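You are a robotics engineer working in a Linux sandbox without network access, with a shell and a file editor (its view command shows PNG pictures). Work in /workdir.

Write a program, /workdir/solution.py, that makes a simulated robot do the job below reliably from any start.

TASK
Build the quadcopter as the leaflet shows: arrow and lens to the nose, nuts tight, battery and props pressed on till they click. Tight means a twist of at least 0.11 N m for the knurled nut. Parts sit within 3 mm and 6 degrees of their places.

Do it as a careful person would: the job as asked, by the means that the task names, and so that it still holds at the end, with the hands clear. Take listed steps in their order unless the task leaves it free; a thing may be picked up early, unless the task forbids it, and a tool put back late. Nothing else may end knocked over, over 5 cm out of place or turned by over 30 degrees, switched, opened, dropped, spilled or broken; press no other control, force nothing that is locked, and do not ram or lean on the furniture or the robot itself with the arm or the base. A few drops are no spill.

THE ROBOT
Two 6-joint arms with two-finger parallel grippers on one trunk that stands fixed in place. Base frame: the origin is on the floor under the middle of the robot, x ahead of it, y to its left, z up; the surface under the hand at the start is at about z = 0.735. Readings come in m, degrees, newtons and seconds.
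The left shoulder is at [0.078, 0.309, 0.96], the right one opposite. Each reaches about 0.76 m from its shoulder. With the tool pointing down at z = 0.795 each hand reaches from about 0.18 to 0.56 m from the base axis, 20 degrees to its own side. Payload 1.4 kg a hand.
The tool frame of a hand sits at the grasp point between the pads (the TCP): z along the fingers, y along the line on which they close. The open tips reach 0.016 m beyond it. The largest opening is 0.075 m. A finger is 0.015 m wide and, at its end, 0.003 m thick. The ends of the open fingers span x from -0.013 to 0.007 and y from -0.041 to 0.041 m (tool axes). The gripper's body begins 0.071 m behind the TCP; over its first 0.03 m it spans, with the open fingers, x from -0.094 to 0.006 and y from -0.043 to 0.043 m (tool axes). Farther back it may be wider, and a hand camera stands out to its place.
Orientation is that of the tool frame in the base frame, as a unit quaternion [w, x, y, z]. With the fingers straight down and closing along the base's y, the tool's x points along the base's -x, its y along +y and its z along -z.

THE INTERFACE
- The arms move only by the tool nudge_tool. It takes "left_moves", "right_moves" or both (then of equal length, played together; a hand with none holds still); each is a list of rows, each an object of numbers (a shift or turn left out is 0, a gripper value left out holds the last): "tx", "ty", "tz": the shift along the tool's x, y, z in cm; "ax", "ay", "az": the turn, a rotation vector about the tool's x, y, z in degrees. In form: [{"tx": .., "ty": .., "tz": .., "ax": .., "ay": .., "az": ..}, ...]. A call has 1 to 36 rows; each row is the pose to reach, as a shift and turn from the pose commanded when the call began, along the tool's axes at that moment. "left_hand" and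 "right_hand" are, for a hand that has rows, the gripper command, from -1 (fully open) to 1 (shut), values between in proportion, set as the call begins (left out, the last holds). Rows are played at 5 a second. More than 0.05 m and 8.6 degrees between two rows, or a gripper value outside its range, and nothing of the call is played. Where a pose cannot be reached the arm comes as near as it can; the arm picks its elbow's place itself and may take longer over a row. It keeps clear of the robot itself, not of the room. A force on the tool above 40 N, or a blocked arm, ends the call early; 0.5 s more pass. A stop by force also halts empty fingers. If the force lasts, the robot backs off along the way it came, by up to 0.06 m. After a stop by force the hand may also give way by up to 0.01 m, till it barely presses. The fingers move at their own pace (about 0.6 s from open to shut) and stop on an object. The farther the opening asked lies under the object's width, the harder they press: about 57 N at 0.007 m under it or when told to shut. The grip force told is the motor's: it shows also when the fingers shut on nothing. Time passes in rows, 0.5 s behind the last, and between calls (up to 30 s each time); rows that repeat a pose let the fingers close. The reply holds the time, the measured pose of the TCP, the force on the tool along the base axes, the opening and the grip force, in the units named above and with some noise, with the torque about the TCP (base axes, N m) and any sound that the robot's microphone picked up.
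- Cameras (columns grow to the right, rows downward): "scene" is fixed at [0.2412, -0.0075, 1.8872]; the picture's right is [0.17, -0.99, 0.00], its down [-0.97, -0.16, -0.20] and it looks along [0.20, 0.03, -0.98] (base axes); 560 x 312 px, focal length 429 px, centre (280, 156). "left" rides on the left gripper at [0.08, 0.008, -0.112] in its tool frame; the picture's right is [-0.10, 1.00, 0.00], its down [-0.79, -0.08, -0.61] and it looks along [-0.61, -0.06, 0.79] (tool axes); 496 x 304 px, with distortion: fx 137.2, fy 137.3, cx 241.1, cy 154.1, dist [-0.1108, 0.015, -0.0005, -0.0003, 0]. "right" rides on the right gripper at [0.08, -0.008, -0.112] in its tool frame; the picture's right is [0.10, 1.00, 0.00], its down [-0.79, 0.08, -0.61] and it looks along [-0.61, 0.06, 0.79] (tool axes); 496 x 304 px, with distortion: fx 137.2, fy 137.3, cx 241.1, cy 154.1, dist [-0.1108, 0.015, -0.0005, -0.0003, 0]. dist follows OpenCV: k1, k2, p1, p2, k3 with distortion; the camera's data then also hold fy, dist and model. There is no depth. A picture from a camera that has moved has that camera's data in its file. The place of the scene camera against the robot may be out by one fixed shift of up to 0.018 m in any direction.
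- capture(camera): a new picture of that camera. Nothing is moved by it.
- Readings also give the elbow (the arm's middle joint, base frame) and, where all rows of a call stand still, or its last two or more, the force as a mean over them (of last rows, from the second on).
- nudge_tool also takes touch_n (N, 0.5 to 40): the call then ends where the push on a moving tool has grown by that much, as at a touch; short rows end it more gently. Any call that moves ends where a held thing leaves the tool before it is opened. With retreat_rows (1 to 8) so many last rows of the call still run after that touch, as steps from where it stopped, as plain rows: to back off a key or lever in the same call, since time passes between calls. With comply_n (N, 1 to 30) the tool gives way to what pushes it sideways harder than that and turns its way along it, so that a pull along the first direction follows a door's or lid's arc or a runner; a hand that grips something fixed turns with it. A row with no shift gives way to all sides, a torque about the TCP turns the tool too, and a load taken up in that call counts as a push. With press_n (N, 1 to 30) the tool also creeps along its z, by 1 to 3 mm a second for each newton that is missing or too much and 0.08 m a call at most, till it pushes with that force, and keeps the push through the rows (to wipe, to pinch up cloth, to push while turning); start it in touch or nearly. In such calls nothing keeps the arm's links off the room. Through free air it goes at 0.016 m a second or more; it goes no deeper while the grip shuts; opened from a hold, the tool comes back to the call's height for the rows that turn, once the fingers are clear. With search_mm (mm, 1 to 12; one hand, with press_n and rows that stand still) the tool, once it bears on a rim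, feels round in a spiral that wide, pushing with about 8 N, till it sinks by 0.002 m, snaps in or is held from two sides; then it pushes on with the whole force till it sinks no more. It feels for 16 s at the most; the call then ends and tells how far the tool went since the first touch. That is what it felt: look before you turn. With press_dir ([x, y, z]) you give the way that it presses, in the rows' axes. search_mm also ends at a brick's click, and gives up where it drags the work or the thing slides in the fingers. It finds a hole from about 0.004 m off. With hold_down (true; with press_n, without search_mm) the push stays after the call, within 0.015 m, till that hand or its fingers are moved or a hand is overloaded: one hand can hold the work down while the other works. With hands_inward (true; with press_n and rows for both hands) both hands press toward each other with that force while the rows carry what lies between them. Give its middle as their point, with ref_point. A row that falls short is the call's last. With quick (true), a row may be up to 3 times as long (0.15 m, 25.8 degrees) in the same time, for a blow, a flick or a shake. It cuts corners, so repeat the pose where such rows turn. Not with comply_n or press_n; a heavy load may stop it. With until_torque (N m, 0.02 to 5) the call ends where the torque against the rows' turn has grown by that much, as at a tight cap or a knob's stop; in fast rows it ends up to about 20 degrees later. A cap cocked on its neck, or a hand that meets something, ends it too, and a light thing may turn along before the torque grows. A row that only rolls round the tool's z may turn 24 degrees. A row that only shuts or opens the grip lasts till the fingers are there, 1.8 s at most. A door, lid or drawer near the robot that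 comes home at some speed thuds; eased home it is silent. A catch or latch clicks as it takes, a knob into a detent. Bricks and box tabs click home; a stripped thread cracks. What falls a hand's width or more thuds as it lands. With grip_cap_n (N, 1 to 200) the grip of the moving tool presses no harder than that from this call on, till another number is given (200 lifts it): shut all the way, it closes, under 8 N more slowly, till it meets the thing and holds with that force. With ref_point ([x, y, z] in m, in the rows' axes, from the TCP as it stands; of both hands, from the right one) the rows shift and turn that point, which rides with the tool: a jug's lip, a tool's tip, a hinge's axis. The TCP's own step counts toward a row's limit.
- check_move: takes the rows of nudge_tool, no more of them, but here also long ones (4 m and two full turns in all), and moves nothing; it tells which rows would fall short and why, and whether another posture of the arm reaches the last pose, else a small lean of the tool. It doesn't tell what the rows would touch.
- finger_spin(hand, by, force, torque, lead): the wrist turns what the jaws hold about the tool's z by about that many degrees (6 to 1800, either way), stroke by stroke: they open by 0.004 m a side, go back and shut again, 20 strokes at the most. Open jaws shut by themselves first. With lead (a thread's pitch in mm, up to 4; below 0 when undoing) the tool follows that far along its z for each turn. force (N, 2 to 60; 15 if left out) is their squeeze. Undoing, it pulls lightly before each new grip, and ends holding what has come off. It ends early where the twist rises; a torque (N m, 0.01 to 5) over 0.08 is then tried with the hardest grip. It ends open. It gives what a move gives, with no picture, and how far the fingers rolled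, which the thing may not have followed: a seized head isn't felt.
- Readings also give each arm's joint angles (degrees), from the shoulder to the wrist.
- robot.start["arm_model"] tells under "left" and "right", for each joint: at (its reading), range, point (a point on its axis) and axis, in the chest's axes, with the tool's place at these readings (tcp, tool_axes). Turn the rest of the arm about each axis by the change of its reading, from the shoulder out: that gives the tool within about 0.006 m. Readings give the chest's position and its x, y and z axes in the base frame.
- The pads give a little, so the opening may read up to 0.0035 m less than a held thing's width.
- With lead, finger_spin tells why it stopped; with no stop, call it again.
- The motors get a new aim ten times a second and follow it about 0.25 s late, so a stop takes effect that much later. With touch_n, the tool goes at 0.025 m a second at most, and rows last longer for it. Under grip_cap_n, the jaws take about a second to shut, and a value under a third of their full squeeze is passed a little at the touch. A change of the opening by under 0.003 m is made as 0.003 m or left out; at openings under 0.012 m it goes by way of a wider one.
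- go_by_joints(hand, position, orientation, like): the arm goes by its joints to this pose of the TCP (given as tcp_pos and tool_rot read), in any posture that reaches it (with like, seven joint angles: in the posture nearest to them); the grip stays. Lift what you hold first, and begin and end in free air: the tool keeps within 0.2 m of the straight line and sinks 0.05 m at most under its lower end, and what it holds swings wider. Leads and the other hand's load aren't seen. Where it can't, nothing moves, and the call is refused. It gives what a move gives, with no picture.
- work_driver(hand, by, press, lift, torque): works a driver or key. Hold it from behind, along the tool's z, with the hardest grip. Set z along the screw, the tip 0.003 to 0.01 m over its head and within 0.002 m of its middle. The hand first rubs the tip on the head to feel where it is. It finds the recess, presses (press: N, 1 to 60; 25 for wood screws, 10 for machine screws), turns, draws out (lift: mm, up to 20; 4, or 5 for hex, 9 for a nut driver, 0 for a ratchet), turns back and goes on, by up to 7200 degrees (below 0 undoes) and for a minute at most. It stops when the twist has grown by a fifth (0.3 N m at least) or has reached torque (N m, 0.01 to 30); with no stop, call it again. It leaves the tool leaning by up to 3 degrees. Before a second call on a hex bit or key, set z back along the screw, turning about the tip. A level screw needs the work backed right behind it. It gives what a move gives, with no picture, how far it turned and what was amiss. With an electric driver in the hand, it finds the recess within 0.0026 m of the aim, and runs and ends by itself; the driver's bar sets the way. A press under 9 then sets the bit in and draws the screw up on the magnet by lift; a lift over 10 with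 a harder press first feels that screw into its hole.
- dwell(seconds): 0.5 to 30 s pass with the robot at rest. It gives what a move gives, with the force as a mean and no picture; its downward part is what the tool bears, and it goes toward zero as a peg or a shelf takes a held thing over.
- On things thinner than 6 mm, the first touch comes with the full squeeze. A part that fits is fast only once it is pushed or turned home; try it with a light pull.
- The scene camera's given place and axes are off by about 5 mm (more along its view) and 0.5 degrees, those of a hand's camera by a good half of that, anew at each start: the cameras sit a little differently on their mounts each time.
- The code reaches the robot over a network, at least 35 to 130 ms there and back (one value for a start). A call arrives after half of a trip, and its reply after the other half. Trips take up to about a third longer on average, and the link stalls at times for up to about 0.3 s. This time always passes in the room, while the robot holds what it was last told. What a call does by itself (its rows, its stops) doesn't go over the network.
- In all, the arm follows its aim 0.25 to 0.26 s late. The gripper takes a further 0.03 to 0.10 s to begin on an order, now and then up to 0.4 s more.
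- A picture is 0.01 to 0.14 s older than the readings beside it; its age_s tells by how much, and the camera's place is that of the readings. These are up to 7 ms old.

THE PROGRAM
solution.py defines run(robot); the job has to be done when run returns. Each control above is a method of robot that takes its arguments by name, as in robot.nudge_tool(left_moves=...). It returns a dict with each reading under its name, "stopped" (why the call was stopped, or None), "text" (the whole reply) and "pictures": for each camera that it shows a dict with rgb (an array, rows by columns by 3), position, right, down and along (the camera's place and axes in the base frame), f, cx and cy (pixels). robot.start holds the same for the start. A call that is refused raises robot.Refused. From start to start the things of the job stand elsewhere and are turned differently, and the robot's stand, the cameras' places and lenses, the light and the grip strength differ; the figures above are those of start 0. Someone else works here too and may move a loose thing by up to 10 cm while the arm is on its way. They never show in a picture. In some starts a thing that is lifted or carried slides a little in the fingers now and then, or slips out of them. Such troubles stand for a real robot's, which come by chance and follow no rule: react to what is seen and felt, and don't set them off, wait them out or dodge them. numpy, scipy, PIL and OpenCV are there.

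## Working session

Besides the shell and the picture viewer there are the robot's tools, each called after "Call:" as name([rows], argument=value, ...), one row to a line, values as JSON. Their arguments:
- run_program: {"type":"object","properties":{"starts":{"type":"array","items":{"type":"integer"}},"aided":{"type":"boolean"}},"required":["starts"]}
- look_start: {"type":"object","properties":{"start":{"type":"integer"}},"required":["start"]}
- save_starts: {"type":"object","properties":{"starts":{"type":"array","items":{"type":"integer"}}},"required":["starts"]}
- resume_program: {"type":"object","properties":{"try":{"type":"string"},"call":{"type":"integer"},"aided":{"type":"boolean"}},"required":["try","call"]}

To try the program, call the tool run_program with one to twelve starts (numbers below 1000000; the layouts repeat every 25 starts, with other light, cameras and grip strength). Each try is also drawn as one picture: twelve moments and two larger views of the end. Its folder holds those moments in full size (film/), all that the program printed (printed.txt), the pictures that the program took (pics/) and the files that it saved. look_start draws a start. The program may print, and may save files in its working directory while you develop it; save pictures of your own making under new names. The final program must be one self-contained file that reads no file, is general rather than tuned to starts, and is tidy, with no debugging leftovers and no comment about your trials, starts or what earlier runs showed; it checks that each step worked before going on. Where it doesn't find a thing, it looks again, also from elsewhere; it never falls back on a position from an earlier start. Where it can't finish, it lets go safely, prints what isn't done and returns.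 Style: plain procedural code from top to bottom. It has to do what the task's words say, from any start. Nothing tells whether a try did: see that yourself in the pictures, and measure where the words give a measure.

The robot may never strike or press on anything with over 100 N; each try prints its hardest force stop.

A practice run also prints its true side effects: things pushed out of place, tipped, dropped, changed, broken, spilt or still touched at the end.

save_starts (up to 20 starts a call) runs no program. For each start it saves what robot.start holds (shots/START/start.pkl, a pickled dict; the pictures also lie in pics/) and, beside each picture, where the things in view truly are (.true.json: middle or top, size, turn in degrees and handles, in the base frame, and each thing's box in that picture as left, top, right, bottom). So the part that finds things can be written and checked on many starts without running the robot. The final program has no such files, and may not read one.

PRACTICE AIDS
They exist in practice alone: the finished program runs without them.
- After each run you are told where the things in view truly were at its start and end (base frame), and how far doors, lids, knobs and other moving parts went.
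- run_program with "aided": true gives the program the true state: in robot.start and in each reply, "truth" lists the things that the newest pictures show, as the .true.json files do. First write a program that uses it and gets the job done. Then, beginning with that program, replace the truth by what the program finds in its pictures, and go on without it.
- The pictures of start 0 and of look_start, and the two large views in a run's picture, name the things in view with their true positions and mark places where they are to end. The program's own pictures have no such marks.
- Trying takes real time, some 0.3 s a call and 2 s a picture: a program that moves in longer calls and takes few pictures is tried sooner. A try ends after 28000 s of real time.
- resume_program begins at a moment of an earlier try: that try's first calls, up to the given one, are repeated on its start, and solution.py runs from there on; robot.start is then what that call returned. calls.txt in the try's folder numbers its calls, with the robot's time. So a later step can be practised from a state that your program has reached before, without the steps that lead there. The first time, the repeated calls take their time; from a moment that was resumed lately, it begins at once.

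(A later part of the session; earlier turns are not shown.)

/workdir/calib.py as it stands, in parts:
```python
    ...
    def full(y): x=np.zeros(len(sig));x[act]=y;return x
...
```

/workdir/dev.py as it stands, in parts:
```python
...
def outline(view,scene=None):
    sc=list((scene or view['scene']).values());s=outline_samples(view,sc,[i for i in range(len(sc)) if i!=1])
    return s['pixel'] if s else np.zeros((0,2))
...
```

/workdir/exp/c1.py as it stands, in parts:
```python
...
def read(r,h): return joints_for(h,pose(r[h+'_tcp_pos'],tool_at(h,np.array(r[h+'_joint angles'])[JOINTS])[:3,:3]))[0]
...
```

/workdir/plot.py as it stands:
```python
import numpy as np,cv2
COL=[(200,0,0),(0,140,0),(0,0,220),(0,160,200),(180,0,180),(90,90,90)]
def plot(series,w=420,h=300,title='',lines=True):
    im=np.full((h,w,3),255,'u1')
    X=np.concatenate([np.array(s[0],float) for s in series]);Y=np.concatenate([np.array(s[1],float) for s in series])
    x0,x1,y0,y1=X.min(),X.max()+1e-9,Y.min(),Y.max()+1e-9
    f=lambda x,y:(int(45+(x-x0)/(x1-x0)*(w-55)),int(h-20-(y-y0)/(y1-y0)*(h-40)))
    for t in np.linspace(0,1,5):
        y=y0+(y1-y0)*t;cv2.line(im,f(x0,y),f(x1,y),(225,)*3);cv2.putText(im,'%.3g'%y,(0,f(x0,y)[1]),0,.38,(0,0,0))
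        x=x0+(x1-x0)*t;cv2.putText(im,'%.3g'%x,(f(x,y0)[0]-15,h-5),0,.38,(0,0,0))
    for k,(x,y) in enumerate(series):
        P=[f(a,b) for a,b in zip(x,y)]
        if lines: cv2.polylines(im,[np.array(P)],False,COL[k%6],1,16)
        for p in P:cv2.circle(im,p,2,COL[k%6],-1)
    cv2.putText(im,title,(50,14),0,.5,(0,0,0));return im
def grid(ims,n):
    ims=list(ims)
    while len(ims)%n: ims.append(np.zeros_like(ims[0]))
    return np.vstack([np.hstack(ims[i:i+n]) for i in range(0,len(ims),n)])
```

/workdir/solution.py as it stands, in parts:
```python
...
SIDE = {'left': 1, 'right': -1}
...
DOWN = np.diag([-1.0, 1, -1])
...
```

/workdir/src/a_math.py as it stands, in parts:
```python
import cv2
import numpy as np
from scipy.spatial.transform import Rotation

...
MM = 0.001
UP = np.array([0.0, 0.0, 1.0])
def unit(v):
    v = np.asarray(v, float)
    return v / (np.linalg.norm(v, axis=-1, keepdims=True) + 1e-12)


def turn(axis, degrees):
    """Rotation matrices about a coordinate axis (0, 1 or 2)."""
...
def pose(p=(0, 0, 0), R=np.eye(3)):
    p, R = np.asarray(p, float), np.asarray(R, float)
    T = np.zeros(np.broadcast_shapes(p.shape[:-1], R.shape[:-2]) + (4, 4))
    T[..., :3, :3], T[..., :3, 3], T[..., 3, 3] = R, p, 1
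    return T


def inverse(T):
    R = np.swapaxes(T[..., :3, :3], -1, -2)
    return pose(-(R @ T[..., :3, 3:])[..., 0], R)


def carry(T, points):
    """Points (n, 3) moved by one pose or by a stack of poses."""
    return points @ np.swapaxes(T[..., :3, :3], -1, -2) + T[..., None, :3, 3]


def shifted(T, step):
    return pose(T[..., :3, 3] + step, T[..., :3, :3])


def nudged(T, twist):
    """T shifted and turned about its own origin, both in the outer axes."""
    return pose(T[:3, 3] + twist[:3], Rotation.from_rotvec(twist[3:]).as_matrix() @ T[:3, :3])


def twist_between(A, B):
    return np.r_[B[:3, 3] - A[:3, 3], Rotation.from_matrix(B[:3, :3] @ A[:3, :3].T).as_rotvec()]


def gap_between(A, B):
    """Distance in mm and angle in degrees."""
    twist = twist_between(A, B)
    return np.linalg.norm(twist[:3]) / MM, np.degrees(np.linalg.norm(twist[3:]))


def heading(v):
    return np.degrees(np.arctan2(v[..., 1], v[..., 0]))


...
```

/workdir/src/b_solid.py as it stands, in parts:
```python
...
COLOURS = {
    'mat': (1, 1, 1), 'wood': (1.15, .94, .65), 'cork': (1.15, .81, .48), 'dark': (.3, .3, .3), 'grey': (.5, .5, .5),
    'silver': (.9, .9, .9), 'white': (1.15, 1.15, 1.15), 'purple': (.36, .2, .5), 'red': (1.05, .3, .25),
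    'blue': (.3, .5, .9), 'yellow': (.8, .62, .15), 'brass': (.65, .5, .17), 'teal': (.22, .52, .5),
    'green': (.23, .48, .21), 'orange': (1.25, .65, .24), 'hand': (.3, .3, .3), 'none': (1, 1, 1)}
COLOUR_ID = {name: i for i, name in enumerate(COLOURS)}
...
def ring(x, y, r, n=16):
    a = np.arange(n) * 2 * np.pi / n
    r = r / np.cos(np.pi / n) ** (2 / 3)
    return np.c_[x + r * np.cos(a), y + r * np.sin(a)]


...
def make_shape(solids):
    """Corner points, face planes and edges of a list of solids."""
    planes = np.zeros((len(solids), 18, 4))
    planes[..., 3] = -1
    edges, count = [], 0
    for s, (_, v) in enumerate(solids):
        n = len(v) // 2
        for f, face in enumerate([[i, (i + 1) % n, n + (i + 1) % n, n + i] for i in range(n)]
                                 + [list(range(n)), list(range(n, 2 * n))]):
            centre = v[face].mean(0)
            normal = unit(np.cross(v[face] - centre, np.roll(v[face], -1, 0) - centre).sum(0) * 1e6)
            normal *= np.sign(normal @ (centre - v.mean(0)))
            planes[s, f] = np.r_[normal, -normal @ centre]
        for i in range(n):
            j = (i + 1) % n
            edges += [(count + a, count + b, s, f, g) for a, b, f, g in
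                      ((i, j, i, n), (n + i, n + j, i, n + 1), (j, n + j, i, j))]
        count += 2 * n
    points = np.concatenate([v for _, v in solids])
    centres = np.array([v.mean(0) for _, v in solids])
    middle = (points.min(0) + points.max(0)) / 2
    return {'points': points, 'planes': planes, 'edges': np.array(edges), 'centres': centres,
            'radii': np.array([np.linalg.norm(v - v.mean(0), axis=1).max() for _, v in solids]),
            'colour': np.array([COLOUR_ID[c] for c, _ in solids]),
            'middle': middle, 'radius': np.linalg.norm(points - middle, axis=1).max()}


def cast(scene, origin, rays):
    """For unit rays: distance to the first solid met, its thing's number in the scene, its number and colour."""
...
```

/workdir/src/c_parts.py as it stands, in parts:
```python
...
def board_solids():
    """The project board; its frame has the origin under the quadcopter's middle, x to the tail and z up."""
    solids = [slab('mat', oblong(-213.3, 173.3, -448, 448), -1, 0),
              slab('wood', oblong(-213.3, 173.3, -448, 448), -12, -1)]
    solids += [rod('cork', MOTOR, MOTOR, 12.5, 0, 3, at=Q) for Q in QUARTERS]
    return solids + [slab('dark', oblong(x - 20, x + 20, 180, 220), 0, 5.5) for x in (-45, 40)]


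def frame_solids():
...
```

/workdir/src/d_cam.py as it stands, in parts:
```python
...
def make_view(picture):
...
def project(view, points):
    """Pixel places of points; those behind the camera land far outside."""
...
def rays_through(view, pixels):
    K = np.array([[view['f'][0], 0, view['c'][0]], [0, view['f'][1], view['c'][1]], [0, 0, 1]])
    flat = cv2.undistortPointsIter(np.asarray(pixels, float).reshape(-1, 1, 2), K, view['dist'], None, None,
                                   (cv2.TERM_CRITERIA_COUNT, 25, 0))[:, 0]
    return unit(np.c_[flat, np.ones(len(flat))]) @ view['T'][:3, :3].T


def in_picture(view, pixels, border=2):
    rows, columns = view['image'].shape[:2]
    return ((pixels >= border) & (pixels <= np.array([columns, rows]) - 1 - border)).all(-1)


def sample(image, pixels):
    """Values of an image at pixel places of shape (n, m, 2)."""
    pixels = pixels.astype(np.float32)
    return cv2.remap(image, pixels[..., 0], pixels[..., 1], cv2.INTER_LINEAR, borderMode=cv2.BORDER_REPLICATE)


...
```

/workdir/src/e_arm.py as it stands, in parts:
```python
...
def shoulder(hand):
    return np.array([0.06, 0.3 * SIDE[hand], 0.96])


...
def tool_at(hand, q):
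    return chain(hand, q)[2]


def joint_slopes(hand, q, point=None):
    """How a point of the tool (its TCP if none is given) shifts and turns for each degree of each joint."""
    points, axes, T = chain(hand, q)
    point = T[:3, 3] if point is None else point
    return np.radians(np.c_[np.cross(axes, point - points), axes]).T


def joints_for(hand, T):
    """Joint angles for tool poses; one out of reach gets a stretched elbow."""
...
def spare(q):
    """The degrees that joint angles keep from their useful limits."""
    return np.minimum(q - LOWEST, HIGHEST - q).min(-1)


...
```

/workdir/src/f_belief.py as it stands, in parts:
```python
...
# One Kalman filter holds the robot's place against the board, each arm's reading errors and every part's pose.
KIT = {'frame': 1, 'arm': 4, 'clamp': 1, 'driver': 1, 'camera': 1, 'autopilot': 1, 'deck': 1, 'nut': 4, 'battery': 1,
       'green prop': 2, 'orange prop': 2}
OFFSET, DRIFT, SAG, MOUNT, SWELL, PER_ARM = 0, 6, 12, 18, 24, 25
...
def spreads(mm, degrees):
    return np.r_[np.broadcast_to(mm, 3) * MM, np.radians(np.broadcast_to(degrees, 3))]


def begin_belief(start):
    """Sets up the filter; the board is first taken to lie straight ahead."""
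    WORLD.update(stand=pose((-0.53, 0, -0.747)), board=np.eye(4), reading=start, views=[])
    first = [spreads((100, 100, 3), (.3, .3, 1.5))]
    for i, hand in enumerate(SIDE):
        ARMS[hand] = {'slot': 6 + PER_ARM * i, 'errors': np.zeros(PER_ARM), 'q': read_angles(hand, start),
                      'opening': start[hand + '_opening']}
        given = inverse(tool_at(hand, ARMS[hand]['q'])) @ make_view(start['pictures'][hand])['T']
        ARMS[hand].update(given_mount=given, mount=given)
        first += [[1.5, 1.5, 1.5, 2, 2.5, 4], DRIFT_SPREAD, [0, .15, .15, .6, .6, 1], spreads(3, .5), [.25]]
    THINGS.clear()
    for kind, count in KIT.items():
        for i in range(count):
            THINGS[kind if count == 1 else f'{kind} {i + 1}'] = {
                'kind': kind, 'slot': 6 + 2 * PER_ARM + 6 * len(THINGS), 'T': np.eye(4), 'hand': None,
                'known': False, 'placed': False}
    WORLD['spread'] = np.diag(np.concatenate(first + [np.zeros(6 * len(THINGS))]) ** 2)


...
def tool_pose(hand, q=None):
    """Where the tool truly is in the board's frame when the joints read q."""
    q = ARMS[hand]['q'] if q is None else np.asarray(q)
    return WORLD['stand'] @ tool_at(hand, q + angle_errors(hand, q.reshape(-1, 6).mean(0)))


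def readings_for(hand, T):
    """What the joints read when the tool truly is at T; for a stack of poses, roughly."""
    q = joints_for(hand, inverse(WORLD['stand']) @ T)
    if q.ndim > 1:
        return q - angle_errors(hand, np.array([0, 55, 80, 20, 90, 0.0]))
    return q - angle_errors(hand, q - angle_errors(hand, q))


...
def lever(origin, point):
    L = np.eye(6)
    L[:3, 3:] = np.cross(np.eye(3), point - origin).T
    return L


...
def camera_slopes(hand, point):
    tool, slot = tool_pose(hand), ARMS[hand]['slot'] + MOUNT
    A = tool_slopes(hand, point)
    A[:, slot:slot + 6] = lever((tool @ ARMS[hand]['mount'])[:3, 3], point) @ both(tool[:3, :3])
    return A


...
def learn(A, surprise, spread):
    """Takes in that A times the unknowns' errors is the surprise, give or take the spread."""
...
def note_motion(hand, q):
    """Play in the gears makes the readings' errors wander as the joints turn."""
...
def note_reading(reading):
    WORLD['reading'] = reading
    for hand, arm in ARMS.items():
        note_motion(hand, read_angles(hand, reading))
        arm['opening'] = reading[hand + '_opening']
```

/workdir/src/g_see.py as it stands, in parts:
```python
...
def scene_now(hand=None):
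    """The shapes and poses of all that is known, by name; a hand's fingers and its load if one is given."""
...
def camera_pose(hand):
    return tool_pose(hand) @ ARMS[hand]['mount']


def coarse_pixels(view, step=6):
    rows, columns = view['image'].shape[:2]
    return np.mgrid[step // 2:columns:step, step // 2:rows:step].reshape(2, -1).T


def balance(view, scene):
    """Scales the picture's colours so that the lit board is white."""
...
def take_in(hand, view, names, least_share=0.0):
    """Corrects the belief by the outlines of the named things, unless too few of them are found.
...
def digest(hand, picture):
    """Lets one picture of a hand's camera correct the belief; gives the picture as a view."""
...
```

```bash
cd /workdir && cat > src/h_room.py <<'EOF'
# ---------------------------------------------------------------- heights of all that stands on the table

MAP_CORNER, MAP_SIZE = np.array([-0.5, -0.75]), (900, 1500)
TABLE_TOP = -0.012
STAND = np.array([-0.14, 0.2, 0.009])


def top_heights(shape, T):
    """The cells (1 mm) that a shape covers, and the height of its top there."""
    corners = carry(T, shape['points'])[:, :2]
    low = np.maximum(((corners.min(0) - MAP_CORNER) / MM).astype(int) - 1, 0)
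    high = np.minimum(((corners.max(0) - MAP_CORNER) / MM).astype(int) + 3, MAP_SIZE)
    cells = np.mgrid[low[0]:max(high[0], low[0] + 1), low[1]:max(high[1], low[1] + 1)].reshape(2, -1).T
    eye = np.r_[corners.mean(0), 8.0]
    rays = unit(np.c_[MAP_CORNER + cells * MM, np.full(len(cells), 0.02)] - eye)
    depth, met = cast([(shape, T)], eye, rays)[:2]
    met = (met == 0) & (cells < MAP_SIZE).all(1)
    return tuple(cells[met].T), eye[2] + rays[met, 2] * depth[met]


def bare_heights():
    """The table with the board, its pads, stand and pegs, the leaflet, the shelves and the robot's own platform."""
    x, y = MAP_CORNER[:, None, None] + np.mgrid[:MAP_SIZE[0], :MAP_SIZE[1]] * MM
    H = np.where((x > -0.2133) & (x < 0.1733) & (abs(y) < 0.448), 0, TABLE_TOP).astype(np.float32)
    H[np.hypot(abs(x) - MOTOR * MM, abs(y) - MOTOR * MM) < 0.0125] = 0.003
    H[(abs(abs(x + 0.0025) - 0.0425) < 0.02) & (abs(y - 0.2) < 0.02)] = 0.0055
    H[np.hypot(x - STAND[0], y - STAND[1]) < 0.012] = STAND[2]
    for peg in -0.175 + 0.046 * np.arange(4):
        H[np.hypot(x - peg, y + 0.355) < 0.0025] = 0.004
    H = np.where(abs(y) < 0.225, np.maximum(H, (x - 0.212) * 2.2), H)
    H[y > 0.65] = 0.6
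    H[x < WORLD['stand'][0, 3] + 0.175] = 0.15
    return H.astype(np.float32)


def heights(without=()):
    if 'bare' not in WORLD:
        WORLD['bare'] = bare_heights()
    H = WORLD['bare'].copy()
    for name, thing in THINGS.items():
        if thing['known'] and not thing['hand'] and name not in without:
            if 'tops' not in thing or np.greater(gap_between(thing['tops'][0], thing['T']), 0.4).any():
                thing['tops'] = (thing['T'],) + top_heights(SHAPES[thing['kind']], thing['T'])
            _, cells, top = thing['tops']
            H[cells] = np.maximum(H[cells], top)
    return H


def height_at(H, points):
    cells = np.rint((points[..., :2] - MAP_CORNER) / MM).astype(np.int32)
    return H[cells[..., 0].clip(0, MAP_SIZE[0] - 1), cells[..., 1].clip(0, MAP_SIZE[1] - 1)]


def widened(H, mm):
    """The heights with everything grown sideways by about that much."""
    square = int(round(mm * 0.45))
    H = cv2.dilate(H, np.ones((2 * square + 1, 2 * square + 1), np.uint8))
    return cv2.dilate(H, cv2.getStructuringElement(cv2.MORPH_CROSS, (3, 3)), iterations=mm - square)


def terrain(without=()):
    H = heights(without)
    return {mm: widened(H, mm) for mm in (1, 2, 4, 8, 16)}


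def finger_points():
    """Points over the skin of the finger at positive y, with the jaws shut."""
    points = []
    for z in np.r_[16:-20:-3.0, -20:-61:-4.0]:
        x0, x1, thick = (np.interp(z, [-60, -40, -20, 0, 16], v) for v in
                         ([-50, -38, -24, -13.5, -5], [10, 10, 10, 7.4, 5.8], [27, 16, 6.5, 4.4, 3.2]))
        points += [(x, thick, z) for x in np.linspace(x0, x1, 2 + int((x1 - x0) / 4))]
        points += [(x, y, z) for x in (x0, x1) for y in np.arange(0, thick - 1, 3)]
    return np.array(points) * MM


def body_points():
    """Points over the gripper's body, the wrist and the camera on its stalk."""
    box = [(x, y, z) for x in np.linspace(-94, 10, 9) for y in np.linspace(-46, 46, 8) for z in (-68, -84, -101)
           if z == -68 or x in (-94, 10) or abs(y) == 46]
    wrist = [(x, y, z) for x, y in ring(-44, 0, 36, 12) for z in (-120, -150, -180, -205)]
    ball = unit(np.mgrid[-1:2, -1:2, -1:2].reshape(3, -1).T) * 17
    camera = np.r_[ball + [82, 8, -114], ball + [82, -8, -114], np.linspace([10, 0, -106], [70, 0, -112], 6)]
    return np.r_[box, wrist, camera] * MM


FINGER_POINTS, BODY_POINTS = finger_points(), body_points()


def headroom(maps, T, opening, finger_mm=2, body_mm=8):
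    """How far the hand at each tool pose could sink, keeping these distances sideways; for the body, also downward."""
    finger = FINGER_POINTS + [0, opening / 2, 0]
    fingers, body = carry(T, np.r_[finger, finger * [1, -1, 1]]), carry(T, BODY_POINTS)
    return np.minimum((fingers[..., 2] - height_at(maps[finger_mm], fingers)).min(-1),
                      (body[..., 2] - height_at(maps[body_mm], body)).min(-1) - 0.6 * body_mm * MM)


def skin_points(shape, spacing=0.003):
    """Points along all edges of a shape."""
    A, B = shape['points'][shape['edges'][:, 0]], shape['points'][shape['edges'][:, 1]]
    points = np.concatenate([np.linspace(a, b, 2 + int(np.linalg.norm(b - a) / spacing)) for a, b in zip(A, B)])
    return points[np.unique(np.rint(points / spacing * 3), axis=0, return_index=True)[1]]


SKIN = {kind: skin_points(SHAPES[kind]) for kind in KIT}
WEIGHT_AT = {kind: SHAPES[kind]['middle'] * [0, 0, 0.9] + [0.066 * (kind == 'arm'), 0, 0] for kind in KIT}


def rested(kind, T, H=None):
    """The pose near T in which a part lies at rest on the heights H, or on level ground."""
    for _ in range(4):
        points, centre = carry(T, SKIN[kind]), T[:3, 3] + T[:3, :3] @ WEIGHT_AT[kind]
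        arms, ground = points - centre, 0 if H is None else height_at(H, points)
        rise = np.c_[np.ones(len(points)), arms[:, 1], -arms[:, 0]]
        sink, *tilt = linprog([1, 0, 0], -rise, points[:, 2] - ground, bounds=[(-1, 1), (-.12, .12), (-.12, .12)]).x
        step = np.r_[0, 0, sink, tilt, 0]
        T = nudged(T, lever(centre, T[:3, 3]) @ step)
        if np.abs(tilt).max() < 0.01:
            break
    return T
EOF
cat > src/i_move.py <<'EOF'
# ---------------------------------------------------------------- moving arms with soft, sticky joints

STIFFNESS = np.radians([80, 80, 80, 10, 10, 10.0])
PARKED = np.array([-15, 5, 95, 75, 90, 0.0])
OPEN = 0.075


def begin_arms(robot):
    """Each arm has its last command in joint angles, and the lead that each joint needs to go down and up."""
    WORLD['robot'] = robot
    for hand, arm in ARMS.items():
        arm['leads'] = np.array([[-.25, -1.3, -1.2, -.8, -.6, -.55], [.25, 1.4, .6, .8, .6, .55]])
        set_command(hand)


def set_command(hand):
    """Makes the commanded pose the measured one, so that both are known again."""
    T, q = tool_at(hand, ARMS[hand]['q']), ARMS[hand]['q']
    x, y, z, w = Rotation.from_matrix(T[:3, :3]).as_quat().tolist()
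    ARMS[hand]['command'] = q
    try:
        note_reading(WORLD['robot'].go_by_joints(hand=hand, position=T[:3, 3].tolist(), orientation=[w, x, y, z],
                                                 like=np.insert(q, 2, 0).tolist()))
    except WORLD['robot'].Refused as refusal:
        print('could not set the command anew:', refusal)


def play(hand, commands, **options):
    """Plays joint commands as rows; tells whether all of them were played."""
    arm, rows = ARMS[hand], []
    for q in commands:
        last = rows[-1] if rows else arm['command']
        mm, degrees = gap_between(tool_at(hand, last), tool_at(hand, q))
        rows += list(np.linspace(last, q, 2 + int(max(mm / 42, degrees / 7.5)))[1:])
    for first in range(0, len(rows), 36):
        part = rows[first:first + 36]
        steps = inverse(tool_at(hand, arm['command'])) @ tool_at(hand, part)
        steps = np.c_[steps[:, :3, 3] * 100, Rotation.from_matrix(steps[:, :3, :3]).as_rotvec(degrees=True)]
        moves = [dict(zip(('tx', 'ty', 'tz', 'ax', 'ay', 'az'), step)) for step in steps.tolist()]
        reply = WORLD['robot'].nudge_tool(**{hand + '_moves': moves}, **options)
        note_reading(reply)
        arm['command'] = part[-1]
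        if reply['stopped'] or 'out of reach' in reply['text']:
            print('cut short:', reply['stopped'] or 'out of reach')
            set_command(hand)
            return False
    return True


def commands_along(hand, path):
    """Commands that drag the joints along a path; also the way that each one goes last, and where it should end."""
    arm, commands = ARMS[hand], []
    at, way = arm['q'], np.zeros(6)
    for q in path:
        way = np.where(abs(q - at) > 0.15, np.sign(q - at), way)
        at = np.where((q - at) * way > 0, q, at)
        commands.append(at + arm['leads'].mean(0) + way * np.ptp(arm['leads'], axis=0) / 2)
    return commands, way, at


def follow(hand, path, trust=0.4, **options):
    """Moves through free air along joint angles, ends with slack joints and learns the leads from the outcome."""
    arm, before = ARMS[hand], ARMS[hand]['q']
    commands, way, end = commands_along(hand, path)
    if not play(hand, commands + commands[-1:] * 2 + [end + arm['leads'].mean(0)] * 2, **options):
        return False
    miss = end - arm['q']
    if abs(miss).max() > 2.5 and np.linalg.norm(felt_force(hand)) < 4:
        print('the arm is not where it was sent')
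        set_command(hand)
        return False
    if np.linalg.norm(felt_force(hand)) < 3:
        moved = np.nonzero((np.ptp(np.r_[[before], path], axis=0) > 0.8) & (way != 0))[0]
        arm['leads'][(way[moved] > 0).astype(int), moved] += trust * miss[moved].clip(-0.8, 0.8)
    return True


def felt_force(hand):
    reading = WORLD['reading']
    return WORLD['stand'][:3, :3] @ reading.get(hand + '_mean force', reading[hand + '_wrist_force'])


def joint_line(hand, a, b, mm=30.0, degrees=6.0):
    """Joint angles from a (left out) to b, in steps that move the tool by no more than that."""
    far, turned = gap_between(tool_at(hand, a), tool_at(hand, b))
    return list(np.linspace(a, b, 2 + int(max(far / mm, turned / degrees, abs(b - a).max() / degrees)))[1:])


def risen(hand, q, height):
    """Joint angles with the tool that much higher, straight up as far as the arm reaches."""
    T = shifted(tool_at(hand, q), height * UP)
    straight = joints_for(hand, T)
    for share in (1, 0.6, 0.3, 0):
        other = q + share * (straight - q)
        if spare(other) > min(spare(q), 0) - 2.5:
            break
    for _ in range(2):
        other[1] += (T[2, 3] - tool_at(hand, other)[2, 3]) / joint_slopes(hand, other)[2, 1]
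    return other


def rising(hand, q, height, mm=12.0):
    return [risen(hand, q, h) for h in np.linspace(0, height, 2 + int(height / MM / mm))[1:]]


def held_by(hand):
    return next((name for name, thing in THINGS.items() if thing['hand'] == hand), None)


def free_height(maps, hand, q):
    """How far the hand and its load are above all that is near them, at one set of readings or several."""
    T, name = tool_pose(hand, q), held_by(hand)
    room = headroom(maps, T, max(ARMS[hand]['opening'], 0.04), 16, 16)
    if name:
        load = carry(T @ THINGS[name]['T'], SKIN[THINGS[name]['kind']][::3])
        room = np.minimum(room, (load[..., 2] - height_at(maps[16], load)).min(-1))
    return room


def travel(hand, goal, maps=None, **options):
    """Goes up, over and down to the joint readings of the goal."""
    for other in SIDE:
        if other != hand and abs(ARMS[other]['q'] - PARKED).max() > 6 and abs(goal - PARKED).max() > 1:
            travel(other, PARKED)
    maps = maps or terrain()
    for _ in range(3):
        ends = ARMS[hand]['q'], np.asarray(goal, float)
        needs = [np.clip(0.02 - free_height(maps, hand, q), 0, 0.09) for q in ends]
        for extra in np.arange(0, 0.21, 0.02):
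            up, down = ([q] + rising(hand, q, need + extra, 20) for q, need in zip(ends, needs))
            across = joint_line(hand, up[-1], down[-1])
            if free_height(maps, hand, np.array(across)).min() > 0.012:
                break
        if follow(hand, up[1:] + across + down[-2::-1], **options):
            return True
        if WORLD['reading']['stopped']:
            return False
    return False


def grip_value(opening):
    return float(np.clip(1 - 2 * opening / OPEN, -1, 1))


def set_jaws(hand, opening, **options):
    return play(hand, [ARMS[hand]['command']] * 6, **{hand + '_hand': grip_value(opening)}, **options)


def look(hand):
    view = digest(hand, WORLD['robot'].capture(camera=hand)['pictures'][hand])
    WORLD['views'] = WORLD['views'][-23:] + [view]
    return view


def pointing(hand, target, tilt, roll=0, swing=0):
    """Tool axes that lean outward from the shoulder toward a point."""
    toward = heading(target - carry(WORLD['stand'], shoulder(hand)[None])[0])
    return turn(2, toward + np.asarray(swing)) @ turn(1, -np.asarray(tilt)) @ turn(2, roll) @ DOWN


def viewing_angles(hand, target, distance, maps, swing=0, least_tilt=0):
    """Readings at which the hand points at a target from that far off, leaning as little as it can."""
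    tilt, swings, back = (v.ravel() for v in np.meshgrid(
        np.arange(least_tilt, 66, 5.0), swing * np.array([1, 0.5, 0]), distance + np.arange(0, 0.2, 0.02)))
    R = pointing(hand, target, tilt, 0, swings)
    T = pose(target - back[:, None] * R[:, :, 2], R)
    q = readings_for(hand, T)
    cost = tilt + abs(swings - swing) + back / MM
    for i in np.argsort(cost):
        if spare(q[i]) > 6 and headroom(maps, T[i], OPEN, 16, 16) > 0.02 and T[i, 2, 3] > 0.085:
            return q[i]
    return None
EOF
sed -i 's/^from scipy.spatial.transform import Rotation/from scipy import fft\nfrom scipy.optimize import linprog\nfrom scipy.spatial.transform import Rotation/' src/a_math.py
cat > src/j_find.py <<'EOF'
# ---------------------------------------------------------------- finding parts

# For each colour: its hue, the hue's leeway (degrees) and the least strength that counts.
TINTS = {'purple': (-104, 30, .3), 'red': (-40, 22, .55), 'blue': (-174, 25, .33), 'teal': (134, 24, .28),
         'green': (87, 28, .33), 'yellow': (31, 15, .7), 'brass': (31, 15, .55), 'orange': (4, 16, .88),
         'cork': (8, 18, .4)}
UPRIGHT, SIDES, OVERTURNED = np.eye(3), [turn(0, 90), turn(0, -90)], turn(0, 180)
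# For each kind: its telling colour, how far that lies from its origin, the turn that leaves it the same, its ways to lie.
LOOKS = {
    'battery': ('teal', 20, 180, [UPRIGHT, SIDES[0]]),
    'driver': ('blue', 20, 90, [UPRIGHT, OVERTURNED]),
    'autopilot': ('red', 20, 360, [UPRIGHT, OVERTURNED]),
    'camera': ('yellow', 15, 360, [UPRIGHT, OVERTURNED, turn(1, 90)] + SIDES),
    'deck': ('purple', 55, 360, [UPRIGHT, OVERTURNED] + SIDES),
    'arm': ('purple', 15, 360, [UPRIGHT] + SIDES),
    'green prop': ('green', 50, 360, [UPRIGHT, SIDES[0], turn(1, 13) @ OVERTURNED]),
    'orange prop': ('orange', 50, 360, [UPRIGHT, SIDES[0], turn(1, 13) @ OVERTURNED]),
    'nut': ('brass', 12, 180, [UPRIGHT, SIDES[0]]),
    'clamp': ('silver', 120, 90, [UPRIGHT])}
ANCHOR = {kind: np.array([ARM_LENGTH * MM * (kind == 'arm'), 0, 0.01]) for kind in KIT}


def tint_score(image, colour):
    """From -1 to 1: how surely each pixel has that colour."""
    r, g, b = np.moveaxis(np.log(image + 0.08), -1, 0)
    u, v = r - b, 2 * g - r - b
    strength = np.hypot(u, v)
    if colour == 'dark':
        return np.minimum((0.6 - image.mean(-1)) / 0.2, (0.45 - strength) / 0.1).clip(-0.6, 0.7)
    if colour not in TINTS:
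        return np.minimum((image.mean(-1) - 0.35) / 0.2, (0.3 - strength) / 0.1).clip(-1, 0)
    hue, leeway, least = TINTS[colour]
    off = abs((np.degrees(np.arctan2(v, u)) - hue + 180) % 360 - 180)
    return np.minimum((strength - least) / 0.12, (leeway - off) / 6).clip(-0.7, 1)


def edge_field(image, half):
    """Edges as complex numbers with twice their angle, near 1 in size where the step is well over half."""
    dx, dy = (cv2.Sobel(image, -1, *order).reshape(image.shape[:2] + (-1,)) / 4 for order in ((1, 0), (0, 1)))
    field = ((dx * dx - dy * dy) + 2j * dx * dy).mean(-1)
    return field / (abs(field) + half ** 2)


def ground_grid(centre, cell, size):
    steps = (np.stack(np.meshgrid(*(np.arange(n) - n // 2 for n in size)), -1)) * cell
    return centre + np.concatenate([steps, np.zeros_like(steps[..., :1])], -1)


def paint(shape, T, eye, centre, cell, canvas):
    """Draws a shape's colour numbers onto the ground, as seen from the eye."""
    points = carry(T, shape['points'])
    points = eye + (points - eye) * ((eye[2] - centre[2]) / np.maximum(eye[2] - points[:, 2], 0.01))[:, None]
    spots = ((points[:, :2] - centre[:2]) / cell + np.array(canvas.shape[::-1]) // 2).clip(-2000, 2000)
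    spots = np.rint(spots * 16).astype(np.int32)
    for s in np.argsort(shape['centres'] @ T[2, :3]):
        cv2.fillConvexPoly(canvas, cv2.convexHull(spots[shape['spans'][s]]), int(shape['colour'][s]) + 1, shift=4)
    return canvas


def ground_picture(view, centre, cell, size, others):
    """A view laid onto the ground, and how much each cell counts; the other things and the hand do not count."""
    if 'clear' not in view:
        pixels = coarse_pixels(view, 4)
        own = [view['scene'][name] for name in view['scene'] if name == 'fingers' or name in view.get('load', ())]
        clear = cast(own, view['T'][:3, 3], rays_through(view, pixels))[1] < 0
        clear = cv2.erode(clear.reshape(-1, len(view['image']) // 4).T.astype(np.float32), np.ones((3, 3)))
        view['clear'] = cv2.resize(clear, view['image'].shape[1::-1])
    points, eye = ground_grid(centre, cell, size), view['T'][:3, 3]
    pixels, far = project(view, points), np.linalg.norm(points - eye, axis=-1)
    sharpness = (cell * view['f'][0]) ** 2 * (eye[2] - centre[2]) / far ** 3
    weight = in_picture(view, pixels) * sample(view['clear'], pixels) * np.minimum(sharpness, (cell / 0.0012) ** 2)
    taken = np.zeros(size[::-1], np.uint8)
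    for shape, T in others:
        paint(shape, T, eye, centre, cell, taken)
    taken = cv2.dilate(taken, np.ones((3, 3)), iterations=max(1, round(0.002 / cell)))
    image = sample(cv2.GaussianBlur(view['image'], (0, 0), 0.5) if cell > 0.002 else view['image'], pixels)
    return image, (weight * (taken == 0)).astype(np.float32)


def match(shape, poses, views, centre, cell, size, others):
    """For each pose shifted by each whole number of cells: how well the views show the shape there.

    Also gives what a perfect likeness would score without a shift.
    """
    colours = [list(COLOURS)[c] for c in np.unique(shape['colour'])]
    total, perfect = np.zeros((len(poses), size, size // 2 + 1), np.complex64), np.zeros(len(poses))
    for view in views:
        image, weight = ground_picture(view, centre, cell, (size, size), others)
        edges = edge_field(np.log(image + 0.15), 0.16) * weight
        seen = np.array([tint_score(image, c) * weight for c in colours] + [edges.real, edges.imag], np.float32)
        drawn = np.zeros((len(poses),) + seen.shape, np.float32)
        for i, T in enumerate(poses):
            canvas = paint(shape, T, view['T'][:3, 3], centre, cell / 2, np.zeros((2 * size, 2 * size), np.uint8))
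            masks = np.stack([cv2.resize((canvas == COLOUR_ID[c] + 1).astype(np.float32), (size, size),
                                         interpolation=cv2.INTER_AREA) for c in colours], -1)
            edges = edge_field(masks, 0.3) * 0.0015 / cell
            drawn[i, :-2], drawn[i, -2], drawn[i, -1] = np.moveaxis(masks, -1, 0), edges.real, edges.imag
            telling = masks @ [c in TINTS or 0.7 * (c == 'dark') for c in colours]
            perfect[i] += ((telling + abs(edges)) * weight).sum()
        total += (fft.rfft2(seen) * fft.rfft2(drawn).conj()).sum(1)
    return fft.fftshift(fft.irfft2(total, (size, size)), axes=(1, 2)), perfect


def best_shifts(scores, cell, reach):
    """For each map of scores: the best one within reach of no shift, and its shift."""
    shifts = ground_grid(np.zeros(3), cell, scores.shape[1:]).reshape(-1, 3)
    near = np.nonzero(np.linalg.norm(shifts, axis=1) <= reach)[0]
    scores = scores.reshape(len(scores), -1)[:, near]
    return scores.max(1), shifts[near[scores.argmax(1)]]


def locate_frame(pictures):
    """Finds the frame in its jig and its cork pads in a hand's picture, and so the board."""
    landmark = make_shape(frame_solids() + board_solids()[2:6])
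    best = 0, None, None
    for hand, picture in pictures:
        view = make_view(picture)
        note_motion(hand, joints_for(hand, view['T'] @ inverse(ARMS[hand]['given_mount'])))
        view.update(T=camera_pose(hand), scene=scene_now(hand))
        balance(view, view['scene'])
        poses = pose(R=turn(2, np.arange(-15, 16, 5)))
        scores, shifts = best_shifts(match(landmark, poses, [view], np.zeros(3), 0.003, 240, [])[0], 0.003, 0.24)
        if scores.max() > best[0]:
            best = scores.max(), shifted(poses[scores.argmax()], shifts[scores.argmax()]), (hand, picture)
    return best
EOF
python3 - <<'EOF'
s=open('/workdir/src/b_solid.py').read()
s=s.replace("edges, count = [], 0","edges, spans, count = [], [], 0").replace("        count += 2 * n\n","        spans.append(slice(count, count + 2 * n))\n        count += 2 * n\n").replace("'centres': centres,\n","'centres': centres, 'spans': spans,\n")
open('/workdir/src/b_solid.py','w').write(s)
EOF
cat > t.py <<'EOF'
from dev import *
MS={}
for ss,m in {(0,1,15):(.505,-.02),(2,5,18):(.455,-.07),(3,):(.555,.08),(4,):(.555,.03),(6,12,13,19):(.505,-.07),(7,10):(.455,-.12),(8,23):(.555,-.07),(9,14,17):(.555,-.02),(11,24):(.455,-.02),(16,):(.455,.03),(20,):(.605,-.02),(21,):(.605,-.07),(22,):(.455,.08)}.items():
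    for s in ss: MS[s]=np.array(m)+[.02,0]
pickle.dump(MS,open('MS.pkl','wb'))
for s in range(0,25):
    start=pickle.load(open(f'shots/{s}/start.pkl','rb'));begin_belief(start)
    for h in SIDE:
        t=time.time();sc,T,_=locate_frame([(h,start['pictures'][h])])
        print(s,h,'%.0f'%sc,((inverse(WORLD['stand'])@T)[:2,3]-MS[s])*1e3,heading(T[:,0]),np.array(start[h+'_tcp_pos'][:2])-MS[s],'%.2f'%(time.time()-t),end=' | ')
    print()
EOF
python3 t.py
```

```text
0 left 74 [ 11. -28.] 0.0 [-0.24  0.45] 0.18 | 0 right 78 [-4. 29.] 0.0 [-0.23 -0.13] 0.12 | 
1 left 194 [-133.  215.] -14.999999999999998 [-0.21  0.13] 0.12 | 1 right 70 [ 23. -46.] -5.0 [-0.28 -0.46] 0.12 | 
2 left 6 [289. 121.] -14.999999999999998 [-0.17  0.46] 0.12 | 2 right 240 [ 4. 13.] 0.0 [-0.16 -0.2 ] 0.11 | 
3 left 20 [  -9. -233.] 14.999999999999998 [-0.25  0.15] 0.11 | 3 right 48 [30. 34.] 0.0 [-0.29 -0.51] 0.11 | 
4 left 12 [195. -30.] -14.999999999999998 [-0.27  0.23] 0.11 | 4 right 95 [9. 3.] -5.0 [-0.29 -0.44] 0.12 | 
5 left 79 [ 1. -8.] 0.0 [-0.16  0.43] 0.11 | 5 right 192 [10.  4.] 0.0 [-0.18 -0.24] 0.11 | 
6 left 26 [26. 19.] 0.0 [-0.24  0.5 ] 0.10 | 6 right 97 [ 14. -11.] -5.0 [-0.2  -0.15] 0.11 | 
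7 left 27 [13. 21.] -5.0 [-0.18  0.52] 0.11 | 7 right 246 [  4. -21.] -5.0 [-0.13 -0.18] 0.11 | 
8 left 189 [-153.  256.] 0.0 [-0.26  0.17] 0.11 | 8 right 16 [-21. -53.] 0.0 [-0.34 -0.42] 0.10 | 
9 left 114 [ 6. 17.] 5.0 [-0.27  0.14] 0.10 | 9 right 113 [-153.  233.] 14.999999999999998 [-0.27 -0.11] 0.11 | 
10 left 90 [-17.  15.] -5.0 [-0.16  0.48] 0.11 | 10 right 141 [22.  3.] -5.0 [-0.19 -0.26] 0.10 | 
11 left 50 [ 28. -19.] -5.0 [-0.2   0.46] 0.10 | 11 right 283 [10. 11.] 0.0 [-0.13 -0.17] 0.10 | 
12 left 39 [-130.  268.] 0.0 [-0.21  0.17] 0.10 | 12 right 297 [-16. -29.] -5.0 [-0.22 -0.05] 0.10 | 
13 left 245 [-166.  190.] -14.999999999999998 [-0.26  0.14] 0.10 | 13 right 46 [-106.  229.] -14.999999999999998 [-0.2 -0.2] 0.09 | 
14 left 70 [ -9. -19.] 0.0 [-0.33  0.13] 0.10 | 14 right 145 [-15. -13.] 0.0 [-0.28 -0.13] 0.09 | 
15 left 194 [-121.  224.] -14.999999999999998 [-0.21  0.14] 0.09 | 15 right 88 [-88. 224.] -5.0 [-0.17 -0.16] 0.09 | 
16 left 99 [  4. -12.] 0.0 [-0.18  0.13] 0.09 | 16 right 218 [-11. -33.] 0.0 [-0.2 -0.1] 0.09 | 
17 left 80 [6. 5.] 0.0 [-0.27  0.16] 0.09 | 17 right 148 [-6. 14.] 0.0 [-0.27 -0.1 ] 0.09 | 
18 left 78 [ -2. -14.] 0.0 [-0.21  0.13] 0.09 | 18 right 153 [-17.  -8.] 0.0 [-0.18 -0.2 ] 0.09 | 
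19 left 168 [-136.  262.] 0.0 [-0.21  0.19] 0.08 | 19 right 46 [ 29. -32.] -5.0 [-0.27 -0.41] 0.08 | 
20 left 35 [-14.   2.] 0.0 [-0.35  0.47] 0.08 | 20 right 32 [-23. -16.] 0.0 [-0.28 -0.17] 0.08 | 
21 left 0 [ 40. 268.] 0.0 [-0.34  0.51] 0.08 | 21 right 85 [4. 4.] 5.0 [-0.34 -0.11] 0.08 | 
22 left 179 [-23.  -2.] 0.0 [-0.16  0.16] 0.08 | 22 right 108 [13. 16.] 0.0 [-0.18 -0.48] 0.08 | 
23 left 3 [192. 100.] -14.999999999999998 [-0.28  0.47] 0.08 | 23 right 56 [ -6. -14.] 0.0 [-0.21 -0.18] 0.08 | 
24 left 73 [-5. 17.] -5.0 [-0.2   0.45] 0.08 | 24 right 71 [ -8. -10.] 0.0 [-0.18 -0.53] 0.08 | 
```

```bash
cd /workdir && df -h . | tail -1 && python3 - <<'EOF'
s=open('/workdir/src/j_find.py').read()
a=s.index('def locate_frame')
s=s[:a]+'''def peaks(scores, count, apart):
    """The rows and columns of the highest values that lie so many cells apart."""
    scores, found = scores.astype(np.float32), []
    while len(found) < count and scores.max() > 0:
        row, column = np.unravel_index(scores.argmax(), scores.shape)
        found.append((row, column))
        cv2.circle(scores, (int(column), int(row)), apart, 0, -1)
    return found


def locate_board(hand):
    """Looks for the frame in its jig with the cork pads round it, and tries each likely place on the board's outline."""
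    picture = WORLD['robot'].capture(camera=hand)['pictures'][hand]
    view = make_view(picture)
    view.update(T=camera_pose(hand), scene=scene_now(hand))
    balance(view, view['scene'])
    landmark = make_shape(frame_solids() + board_solids()[2:6])
    poses, places = pose(R=turn(2, np.arange(-15, 16, 5))), ground_grid(np.zeros(3), 0.003, (240, 240))
    scores = match(landmark, poses, [view], np.zeros(3), 0.003, 240, [])[0] * (abs(places).max(-1) < 0.26)
    before, outcomes = copy.deepcopy((WORLD['stand'], WORLD['spread'], ARMS, THINGS)), []
    for row, column in peaks(scores.max(0), 6, 15):
        found = shifted(poses[scores[:, row, column].argmax()], places[row, column])
        put('frame', np.eye(4), spreads((.4, .4, .1), (.05, .05, .4)))
        THINGS['frame']['placed'] = True
        learn(-camera_slopes(hand, found[:3, 3])[[0, 1, 5]], twist_between(np.eye(4), found)[[0, 1, 5]], [.008, .008, .05])
        fits = digest(hand, picture)['fits']
        count, share = take_in(hand, view, ['frame'], 2)
        outcomes.append((min(fits['board'][1], share) * (count > 40), (WORLD['stand'], WORLD['spread'], {**ARMS}, {**THINGS})))
        recall(copy.deepcopy(before))
    share, outcome = max(outcomes, key=lambda o: o[0], default=(0, None))
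    print('board', [round(o[0], 2) for o in outcomes])
    if share > 0.55:
        recall(outcome)
    return share > 0.55


def recall(belief):
    WORLD['stand'], WORLD['spread'], arms, things = belief
    ARMS.update(arms)
    THINGS.update(things)


def find_board():
    """Points a hand at the middle of the table, and at other places if need be, till the board is found."""
    for x, y in ((0, 0), (0, 0), (-0.06, -0.1), (-0.06, 0.1), (0.05, 0.1), (0.05, -0.1)):
        hand = 'right' if ARMS['right']['q'][0] < PARKED[0] + 6 else 'left'
        WORLD['bare'] = np.full(MAP_SIZE, 0.07, np.float32)
        q = viewing_angles(hand, np.array([x, y, 0]), 0.16, terrain(), least_tilt=10)
        if q is not None and travel(hand, q) and locate_board(hand):
            del WORLD['bare']
            return True
    return False


def survey(shift=0.0):
    """Both hands take pictures all over the board from high up; gives the views."""
    views, maps = [], terrain()
    for hand in ('right', 'left'):
        for i, y in enumerate((-0.04, 0.12, 0.27, 0.42)):
            for x, swing in ((-0.13, 20), (0.07, -20))[::1 - i % 2 * 2]:
                target = np.array([x + shift, (y + shift) * SIDE[hand], 0])
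                q = viewing_angles(hand, target, 0.12, maps, swing * (-1) ** i, 5)
                if q is not None and travel(hand, q, maps):
                    views.append(look(hand))
    return views
'''
open('/workdir/src/j_find.py','w').write(s)
EOF
sed -i 's/^import cv2$/import copy\n\nimport cv2/' src/a_math.py
cat > exp/harness.py <<'EOF'


# ======== development harness
import pickle, time, traceback, types, builtins
_LOG = []
_T0 = time.time()
def print(*a, **k):
    builtins.print('[%d]' % len(_LOG), *[np.round(x, 2) if isinstance(x, (np.ndarray, float)) else x for x in a], **k)
def _pack(r):
    r = dict(r)
    if r.get('pictures'):
        r['pictures'] = {c: {**p, 'rgb': cv2.imencode('.png', p['rgb'])[1]} for c, p in r['pictures'].items()}
    return r
def _proxy(robot):
    def wrap(name):
        def call(**kw):
            try: r = getattr(robot, name)(**kw)
            except robot.Refused as e:
                _LOG.append((name, kw, str(e))); raise
            _LOG.append((name, kw, _pack(r))); return r
        return call
    return types.SimpleNamespace(start=robot.start, Refused=robot.Refused, **{n: wrap(n) for n in
        ('nudge_tool', 'capture', 'go_by_joints', 'check_move', 'finger_spin', 'dwell')})
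_run = run
def run(robot):
    np.set_printoptions(precision=2, suppress=True, linewidth=200)
    try: _run(_proxy(robot))
    except Exception: traceback.print_exc(); builtins.print(traceback.format_exc()[-1200:])
    finally:
        pickle.dump((_pack(robot.start), _LOG), open('log.pkl', 'wb'))
        print('real %.0f s cpu %.0f s' % (time.time() - _T0, time.process_time()))
EOF
cat > exp/s1.py <<'EOF'
def run(robot):
    begin_belief(robot.start)
    begin_arms(robot)
    print(find_board(), WORLD['stand'][:3,3]*1e3)
    views = survey()
    print([tuple(np.round(v['fits']['board'],2).tolist()) for v in views])
    print(WORLD['stand'][:3,3]*1e3)
    for h in SIDE: print(ARMS[h]['leads'].ravel())
EOF
cat > mk.sh <<'EOF'
#!/bin/sh
cd /workdir; cat src/*.py $1 exp/harness.py > solution.py; python3 -m py_compile solution.py
EOF
chmod +x mk.sh; ./mk.sh exp/s1.py
```

```text
/dev/vda        252G  1.8G   80G   3% /
```

Call:
run_program(starts=[0,21])

```text
start 0: the program ran to its end; ended at 82 s after 39 calls; force stops 0; side effects: none; picture: runs/010_start0/film.png
truly, at the start (base frame, m): motor arm middle [0.498, 0.465, 0.746], turned 176.0 degrees; motor arm middle [0.372, 0.361, 0.762], turned -71.0 degrees; motor arm middle [0.479, 0.305, 0.762], turned 90.0 degrees; motor arm middle [0.541, 0.305, 0.762], turned 90.0 degrees; arm clamp plate middle [0.385, 0.18, 0.757], turned -90.0 degrees; motor driver board middle [0.403, 0.024, 0.751], turned 164.0 degrees; autopilot board middle [0.584, 0.087, 0.751], turned 45.0 degrees; nose camera middle [0.592, 0.338, 0.758], turned 41.0 degrees; top deck middle [0.592, -0.23, 0.766], turned -90.0 degrees; knurled nut middle [0.397, 0.093, 0.753], turned 0.0 degrees; knurled nut middle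 [0.503, -0.249, 0.753], turned -12.0 degrees; clip-in battery middle [0.579, -0.423, 0.761], turned -148.0 degrees; orange push-on prop middle [0.325, -0.346, 0.754], turned 71.0 degrees; green push-on prop middle [0.504, -0.139, 0.754], turned -34.0 degrees; orange push-on prop middle [0.461, -0.469, 0.754], turned 78.0 degrees; green push-on prop middle [0.407, -0.209, 0.754], turned -96.0 degrees
truly, at the end (base frame, m): motor arm middle [0.498, 0.465, 0.746], turned 176.0 degrees; motor arm middle [0.372, 0.361, 0.762], turned -71.0 degrees; motor arm middle [0.479, 0.305, 0.762], turned 90.0 degrees; motor arm middle [0.541, 0.305, 0.762], turned 90.0 degrees; arm clamp plate middle [0.385, 0.18, 0.757], turned -90.0 degrees; motor driver board middle [0.403, 0.024, 0.751], turned 164.0 degrees; autopilot board middle [0.584, 0.087, 0.751], turned 45.0 degrees; nose camera middle [0.592, 0.338, 0.758], turned 41.0 degrees; top deck middle [0.592, -0.23, 0.766], turned -90.0 degrees; knurled nut middle [0.346, 0.024, 0.753], turned 100.0 degrees; knurled nut middle [0.397, 0.093, 0.753], turned 0.0 degrees; knurled nut middle [0.503, -0.249, 0.753], turned -12.0 degrees; knurled nut middle [0.436, -0.327, 0.753], turned -18.0 degrees; clip-in battery middle [0.579, -0.423, 0.761], turned -148.0 degrees; orange push-on prop middle [0.325, -0.346, 0.754], turned 71.0 degrees; green push-on prop middle [0.504, -0.139, 0.754], turned -34.0 degrees
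[5] board [np.float64(0.74), np.float64(0.09), 0, np.float64(0.12), np.float64(0.14), 0]
[5] True [-530.39   10.48 -747.06]
[39] [(598.45, 0.88), (809.53, 0.83), (632.12, 0.93), (531.41, 0.91), (286.3, 0.91), (413.54, 0.87), (214.7, 0.97), (172.21, 0.86), (530.12, 0.81), (752.68, 0.83), (796.2, 0.83), (437.35, 0.86), (343.53, 0.94), (600.95, 0.82), (203.63, 1.0), (323.07, 0.95)]
[39] [-506.59   16.44 -750.63]
[39] [-0.27 -1.28 -0.93 -0.55 -0.69 -0.58  0.2   1.37  0.5   0.55  0.59  0.54]
[39] [-0.12 -1.17 -1.1  -0.64 -0.57 -0.85  0.21  1.46  0.7   0.63  0.73  0.76]
[39] real 66 s cpu 4 s

start 21: the program ran to its end; ended at 81 s after 39 calls; force stops 0; side effects: none; picture: runs/010_start21/film.png
truly, at the start (base frame, m): motor arm middle [0.43, 0.278, 0.762], turned 78.0 degrees; motor arm middle [0.517, 0.255, 0.762], turned 90.0 degrees; motor arm middle [0.579, 0.255, 0.762], turned 90.0 degrees; motor arm middle [0.752, 0.325, 0.762], turned -28.0 degrees; arm clamp plate middle [0.485, 0.13, 0.757], turned -90.0 degrees; motor driver board middle [0.43, -0.019, 0.751], turned 167.0 degrees; autopilot board middle [0.688, 0.155, 0.754], turned -2.0 degrees; nose camera middle [0.693, 0.239, 0.758], turned -69.0 degrees; top deck middle [0.65, -0.179, 0.766], turned -101.0 degrees; knurled nut middle [0.527, -0.255, 0.753], turned -98.0 degrees; knurled nut middle [0.458, -0.095, 0.753], turned 77.0 degrees; knurled nut middle [0.55, 0.048, 0.753], turned 19.0 degrees; knurled nut middle [0.501, -0.187, 0.753], turned -24.0 degrees; clip-in battery middle [0.689, -0.378, 0.761], turned 137.0 degrees; orange push-on prop middle [0.45, -0.425, 0.757], turned -90.0 degrees; green push-on prop middle [0.542, -0.425, 0.757], turned -90.0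 degrees
truly, at the end (base frame, m): motor arm middle [0.43, 0.278, 0.762], turned 78.0 degrees; motor arm middle [0.517, 0.255, 0.762], turned 90.0 degrees; motor arm middle [0.579, 0.255, 0.762], turned 90.0 degrees; motor arm middle [0.752, 0.325, 0.762], turned -28.0 degrees; arm clamp plate middle [0.485, 0.13, 0.757], turned -90.0 degrees; motor driver board middle [0.43, -0.019, 0.751], turned 167.0 degrees; autopilot board middle [0.688, 0.155, 0.754], turned -2.0 degrees; nose camera middle [0.693, 0.239, 0.758], turned -69.0 degrees; top deck middle [0.65, -0.179, 0.766], turned -101.0 degrees; knurled nut middle [0.527, -0.255, 0.753], turned -98.0 degrees; knurled nut middle [0.458, -0.095, 0.753], turned 77.0 degrees; knurled nut middle [0.55, 0.048, 0.753], turned 19.0 degrees; knurled nut middle [0.501, -0.187, 0.753], turned -24.0 degrees; clip-in battery middle [0.689, -0.378, 0.761], turned 137.0 degrees; orange push-on prop middle [0.45, -0.425, 0.757], turned -90.0 degrees; green push-on prop middle [0.542, -0.425, 0.757], turned -90.0 degrees
[5] board [np.float64(0.7), 0, np.float64(0.12), 0, 0, np.float64(0.07)]
[5] True [-635.01   64.8  -748.12]
[39] [(602.56, 0.75), (911.93, 0.74), (641.11, 0.8), (563.57, 0.85), (340.87, 0.95), (333.06, 0.85), (212.03, 0.85), (175.69, 0.89), (573.0, 0.75), (684.87, 0.8), (817.38, 0.83), (440.37, 0.84), (343.48, 0.88), (330.49, 0.79), (224.14, 0.93), (294.92, 0.94)]
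[39] [-623.16   65.29 -751.18]
[39] [-0.21 -1.7  -1.29 -0.68 -0.58 -0.5   0.15  1.58  0.59  0.73  0.57  0.53]
[39] [-0.09 -1.73 -0.95 -0.78 -0.85 -0.7   0.32  1.42  0.88  0.3   0.8   0.77]
[39] real 65 s cpu 4 s
```

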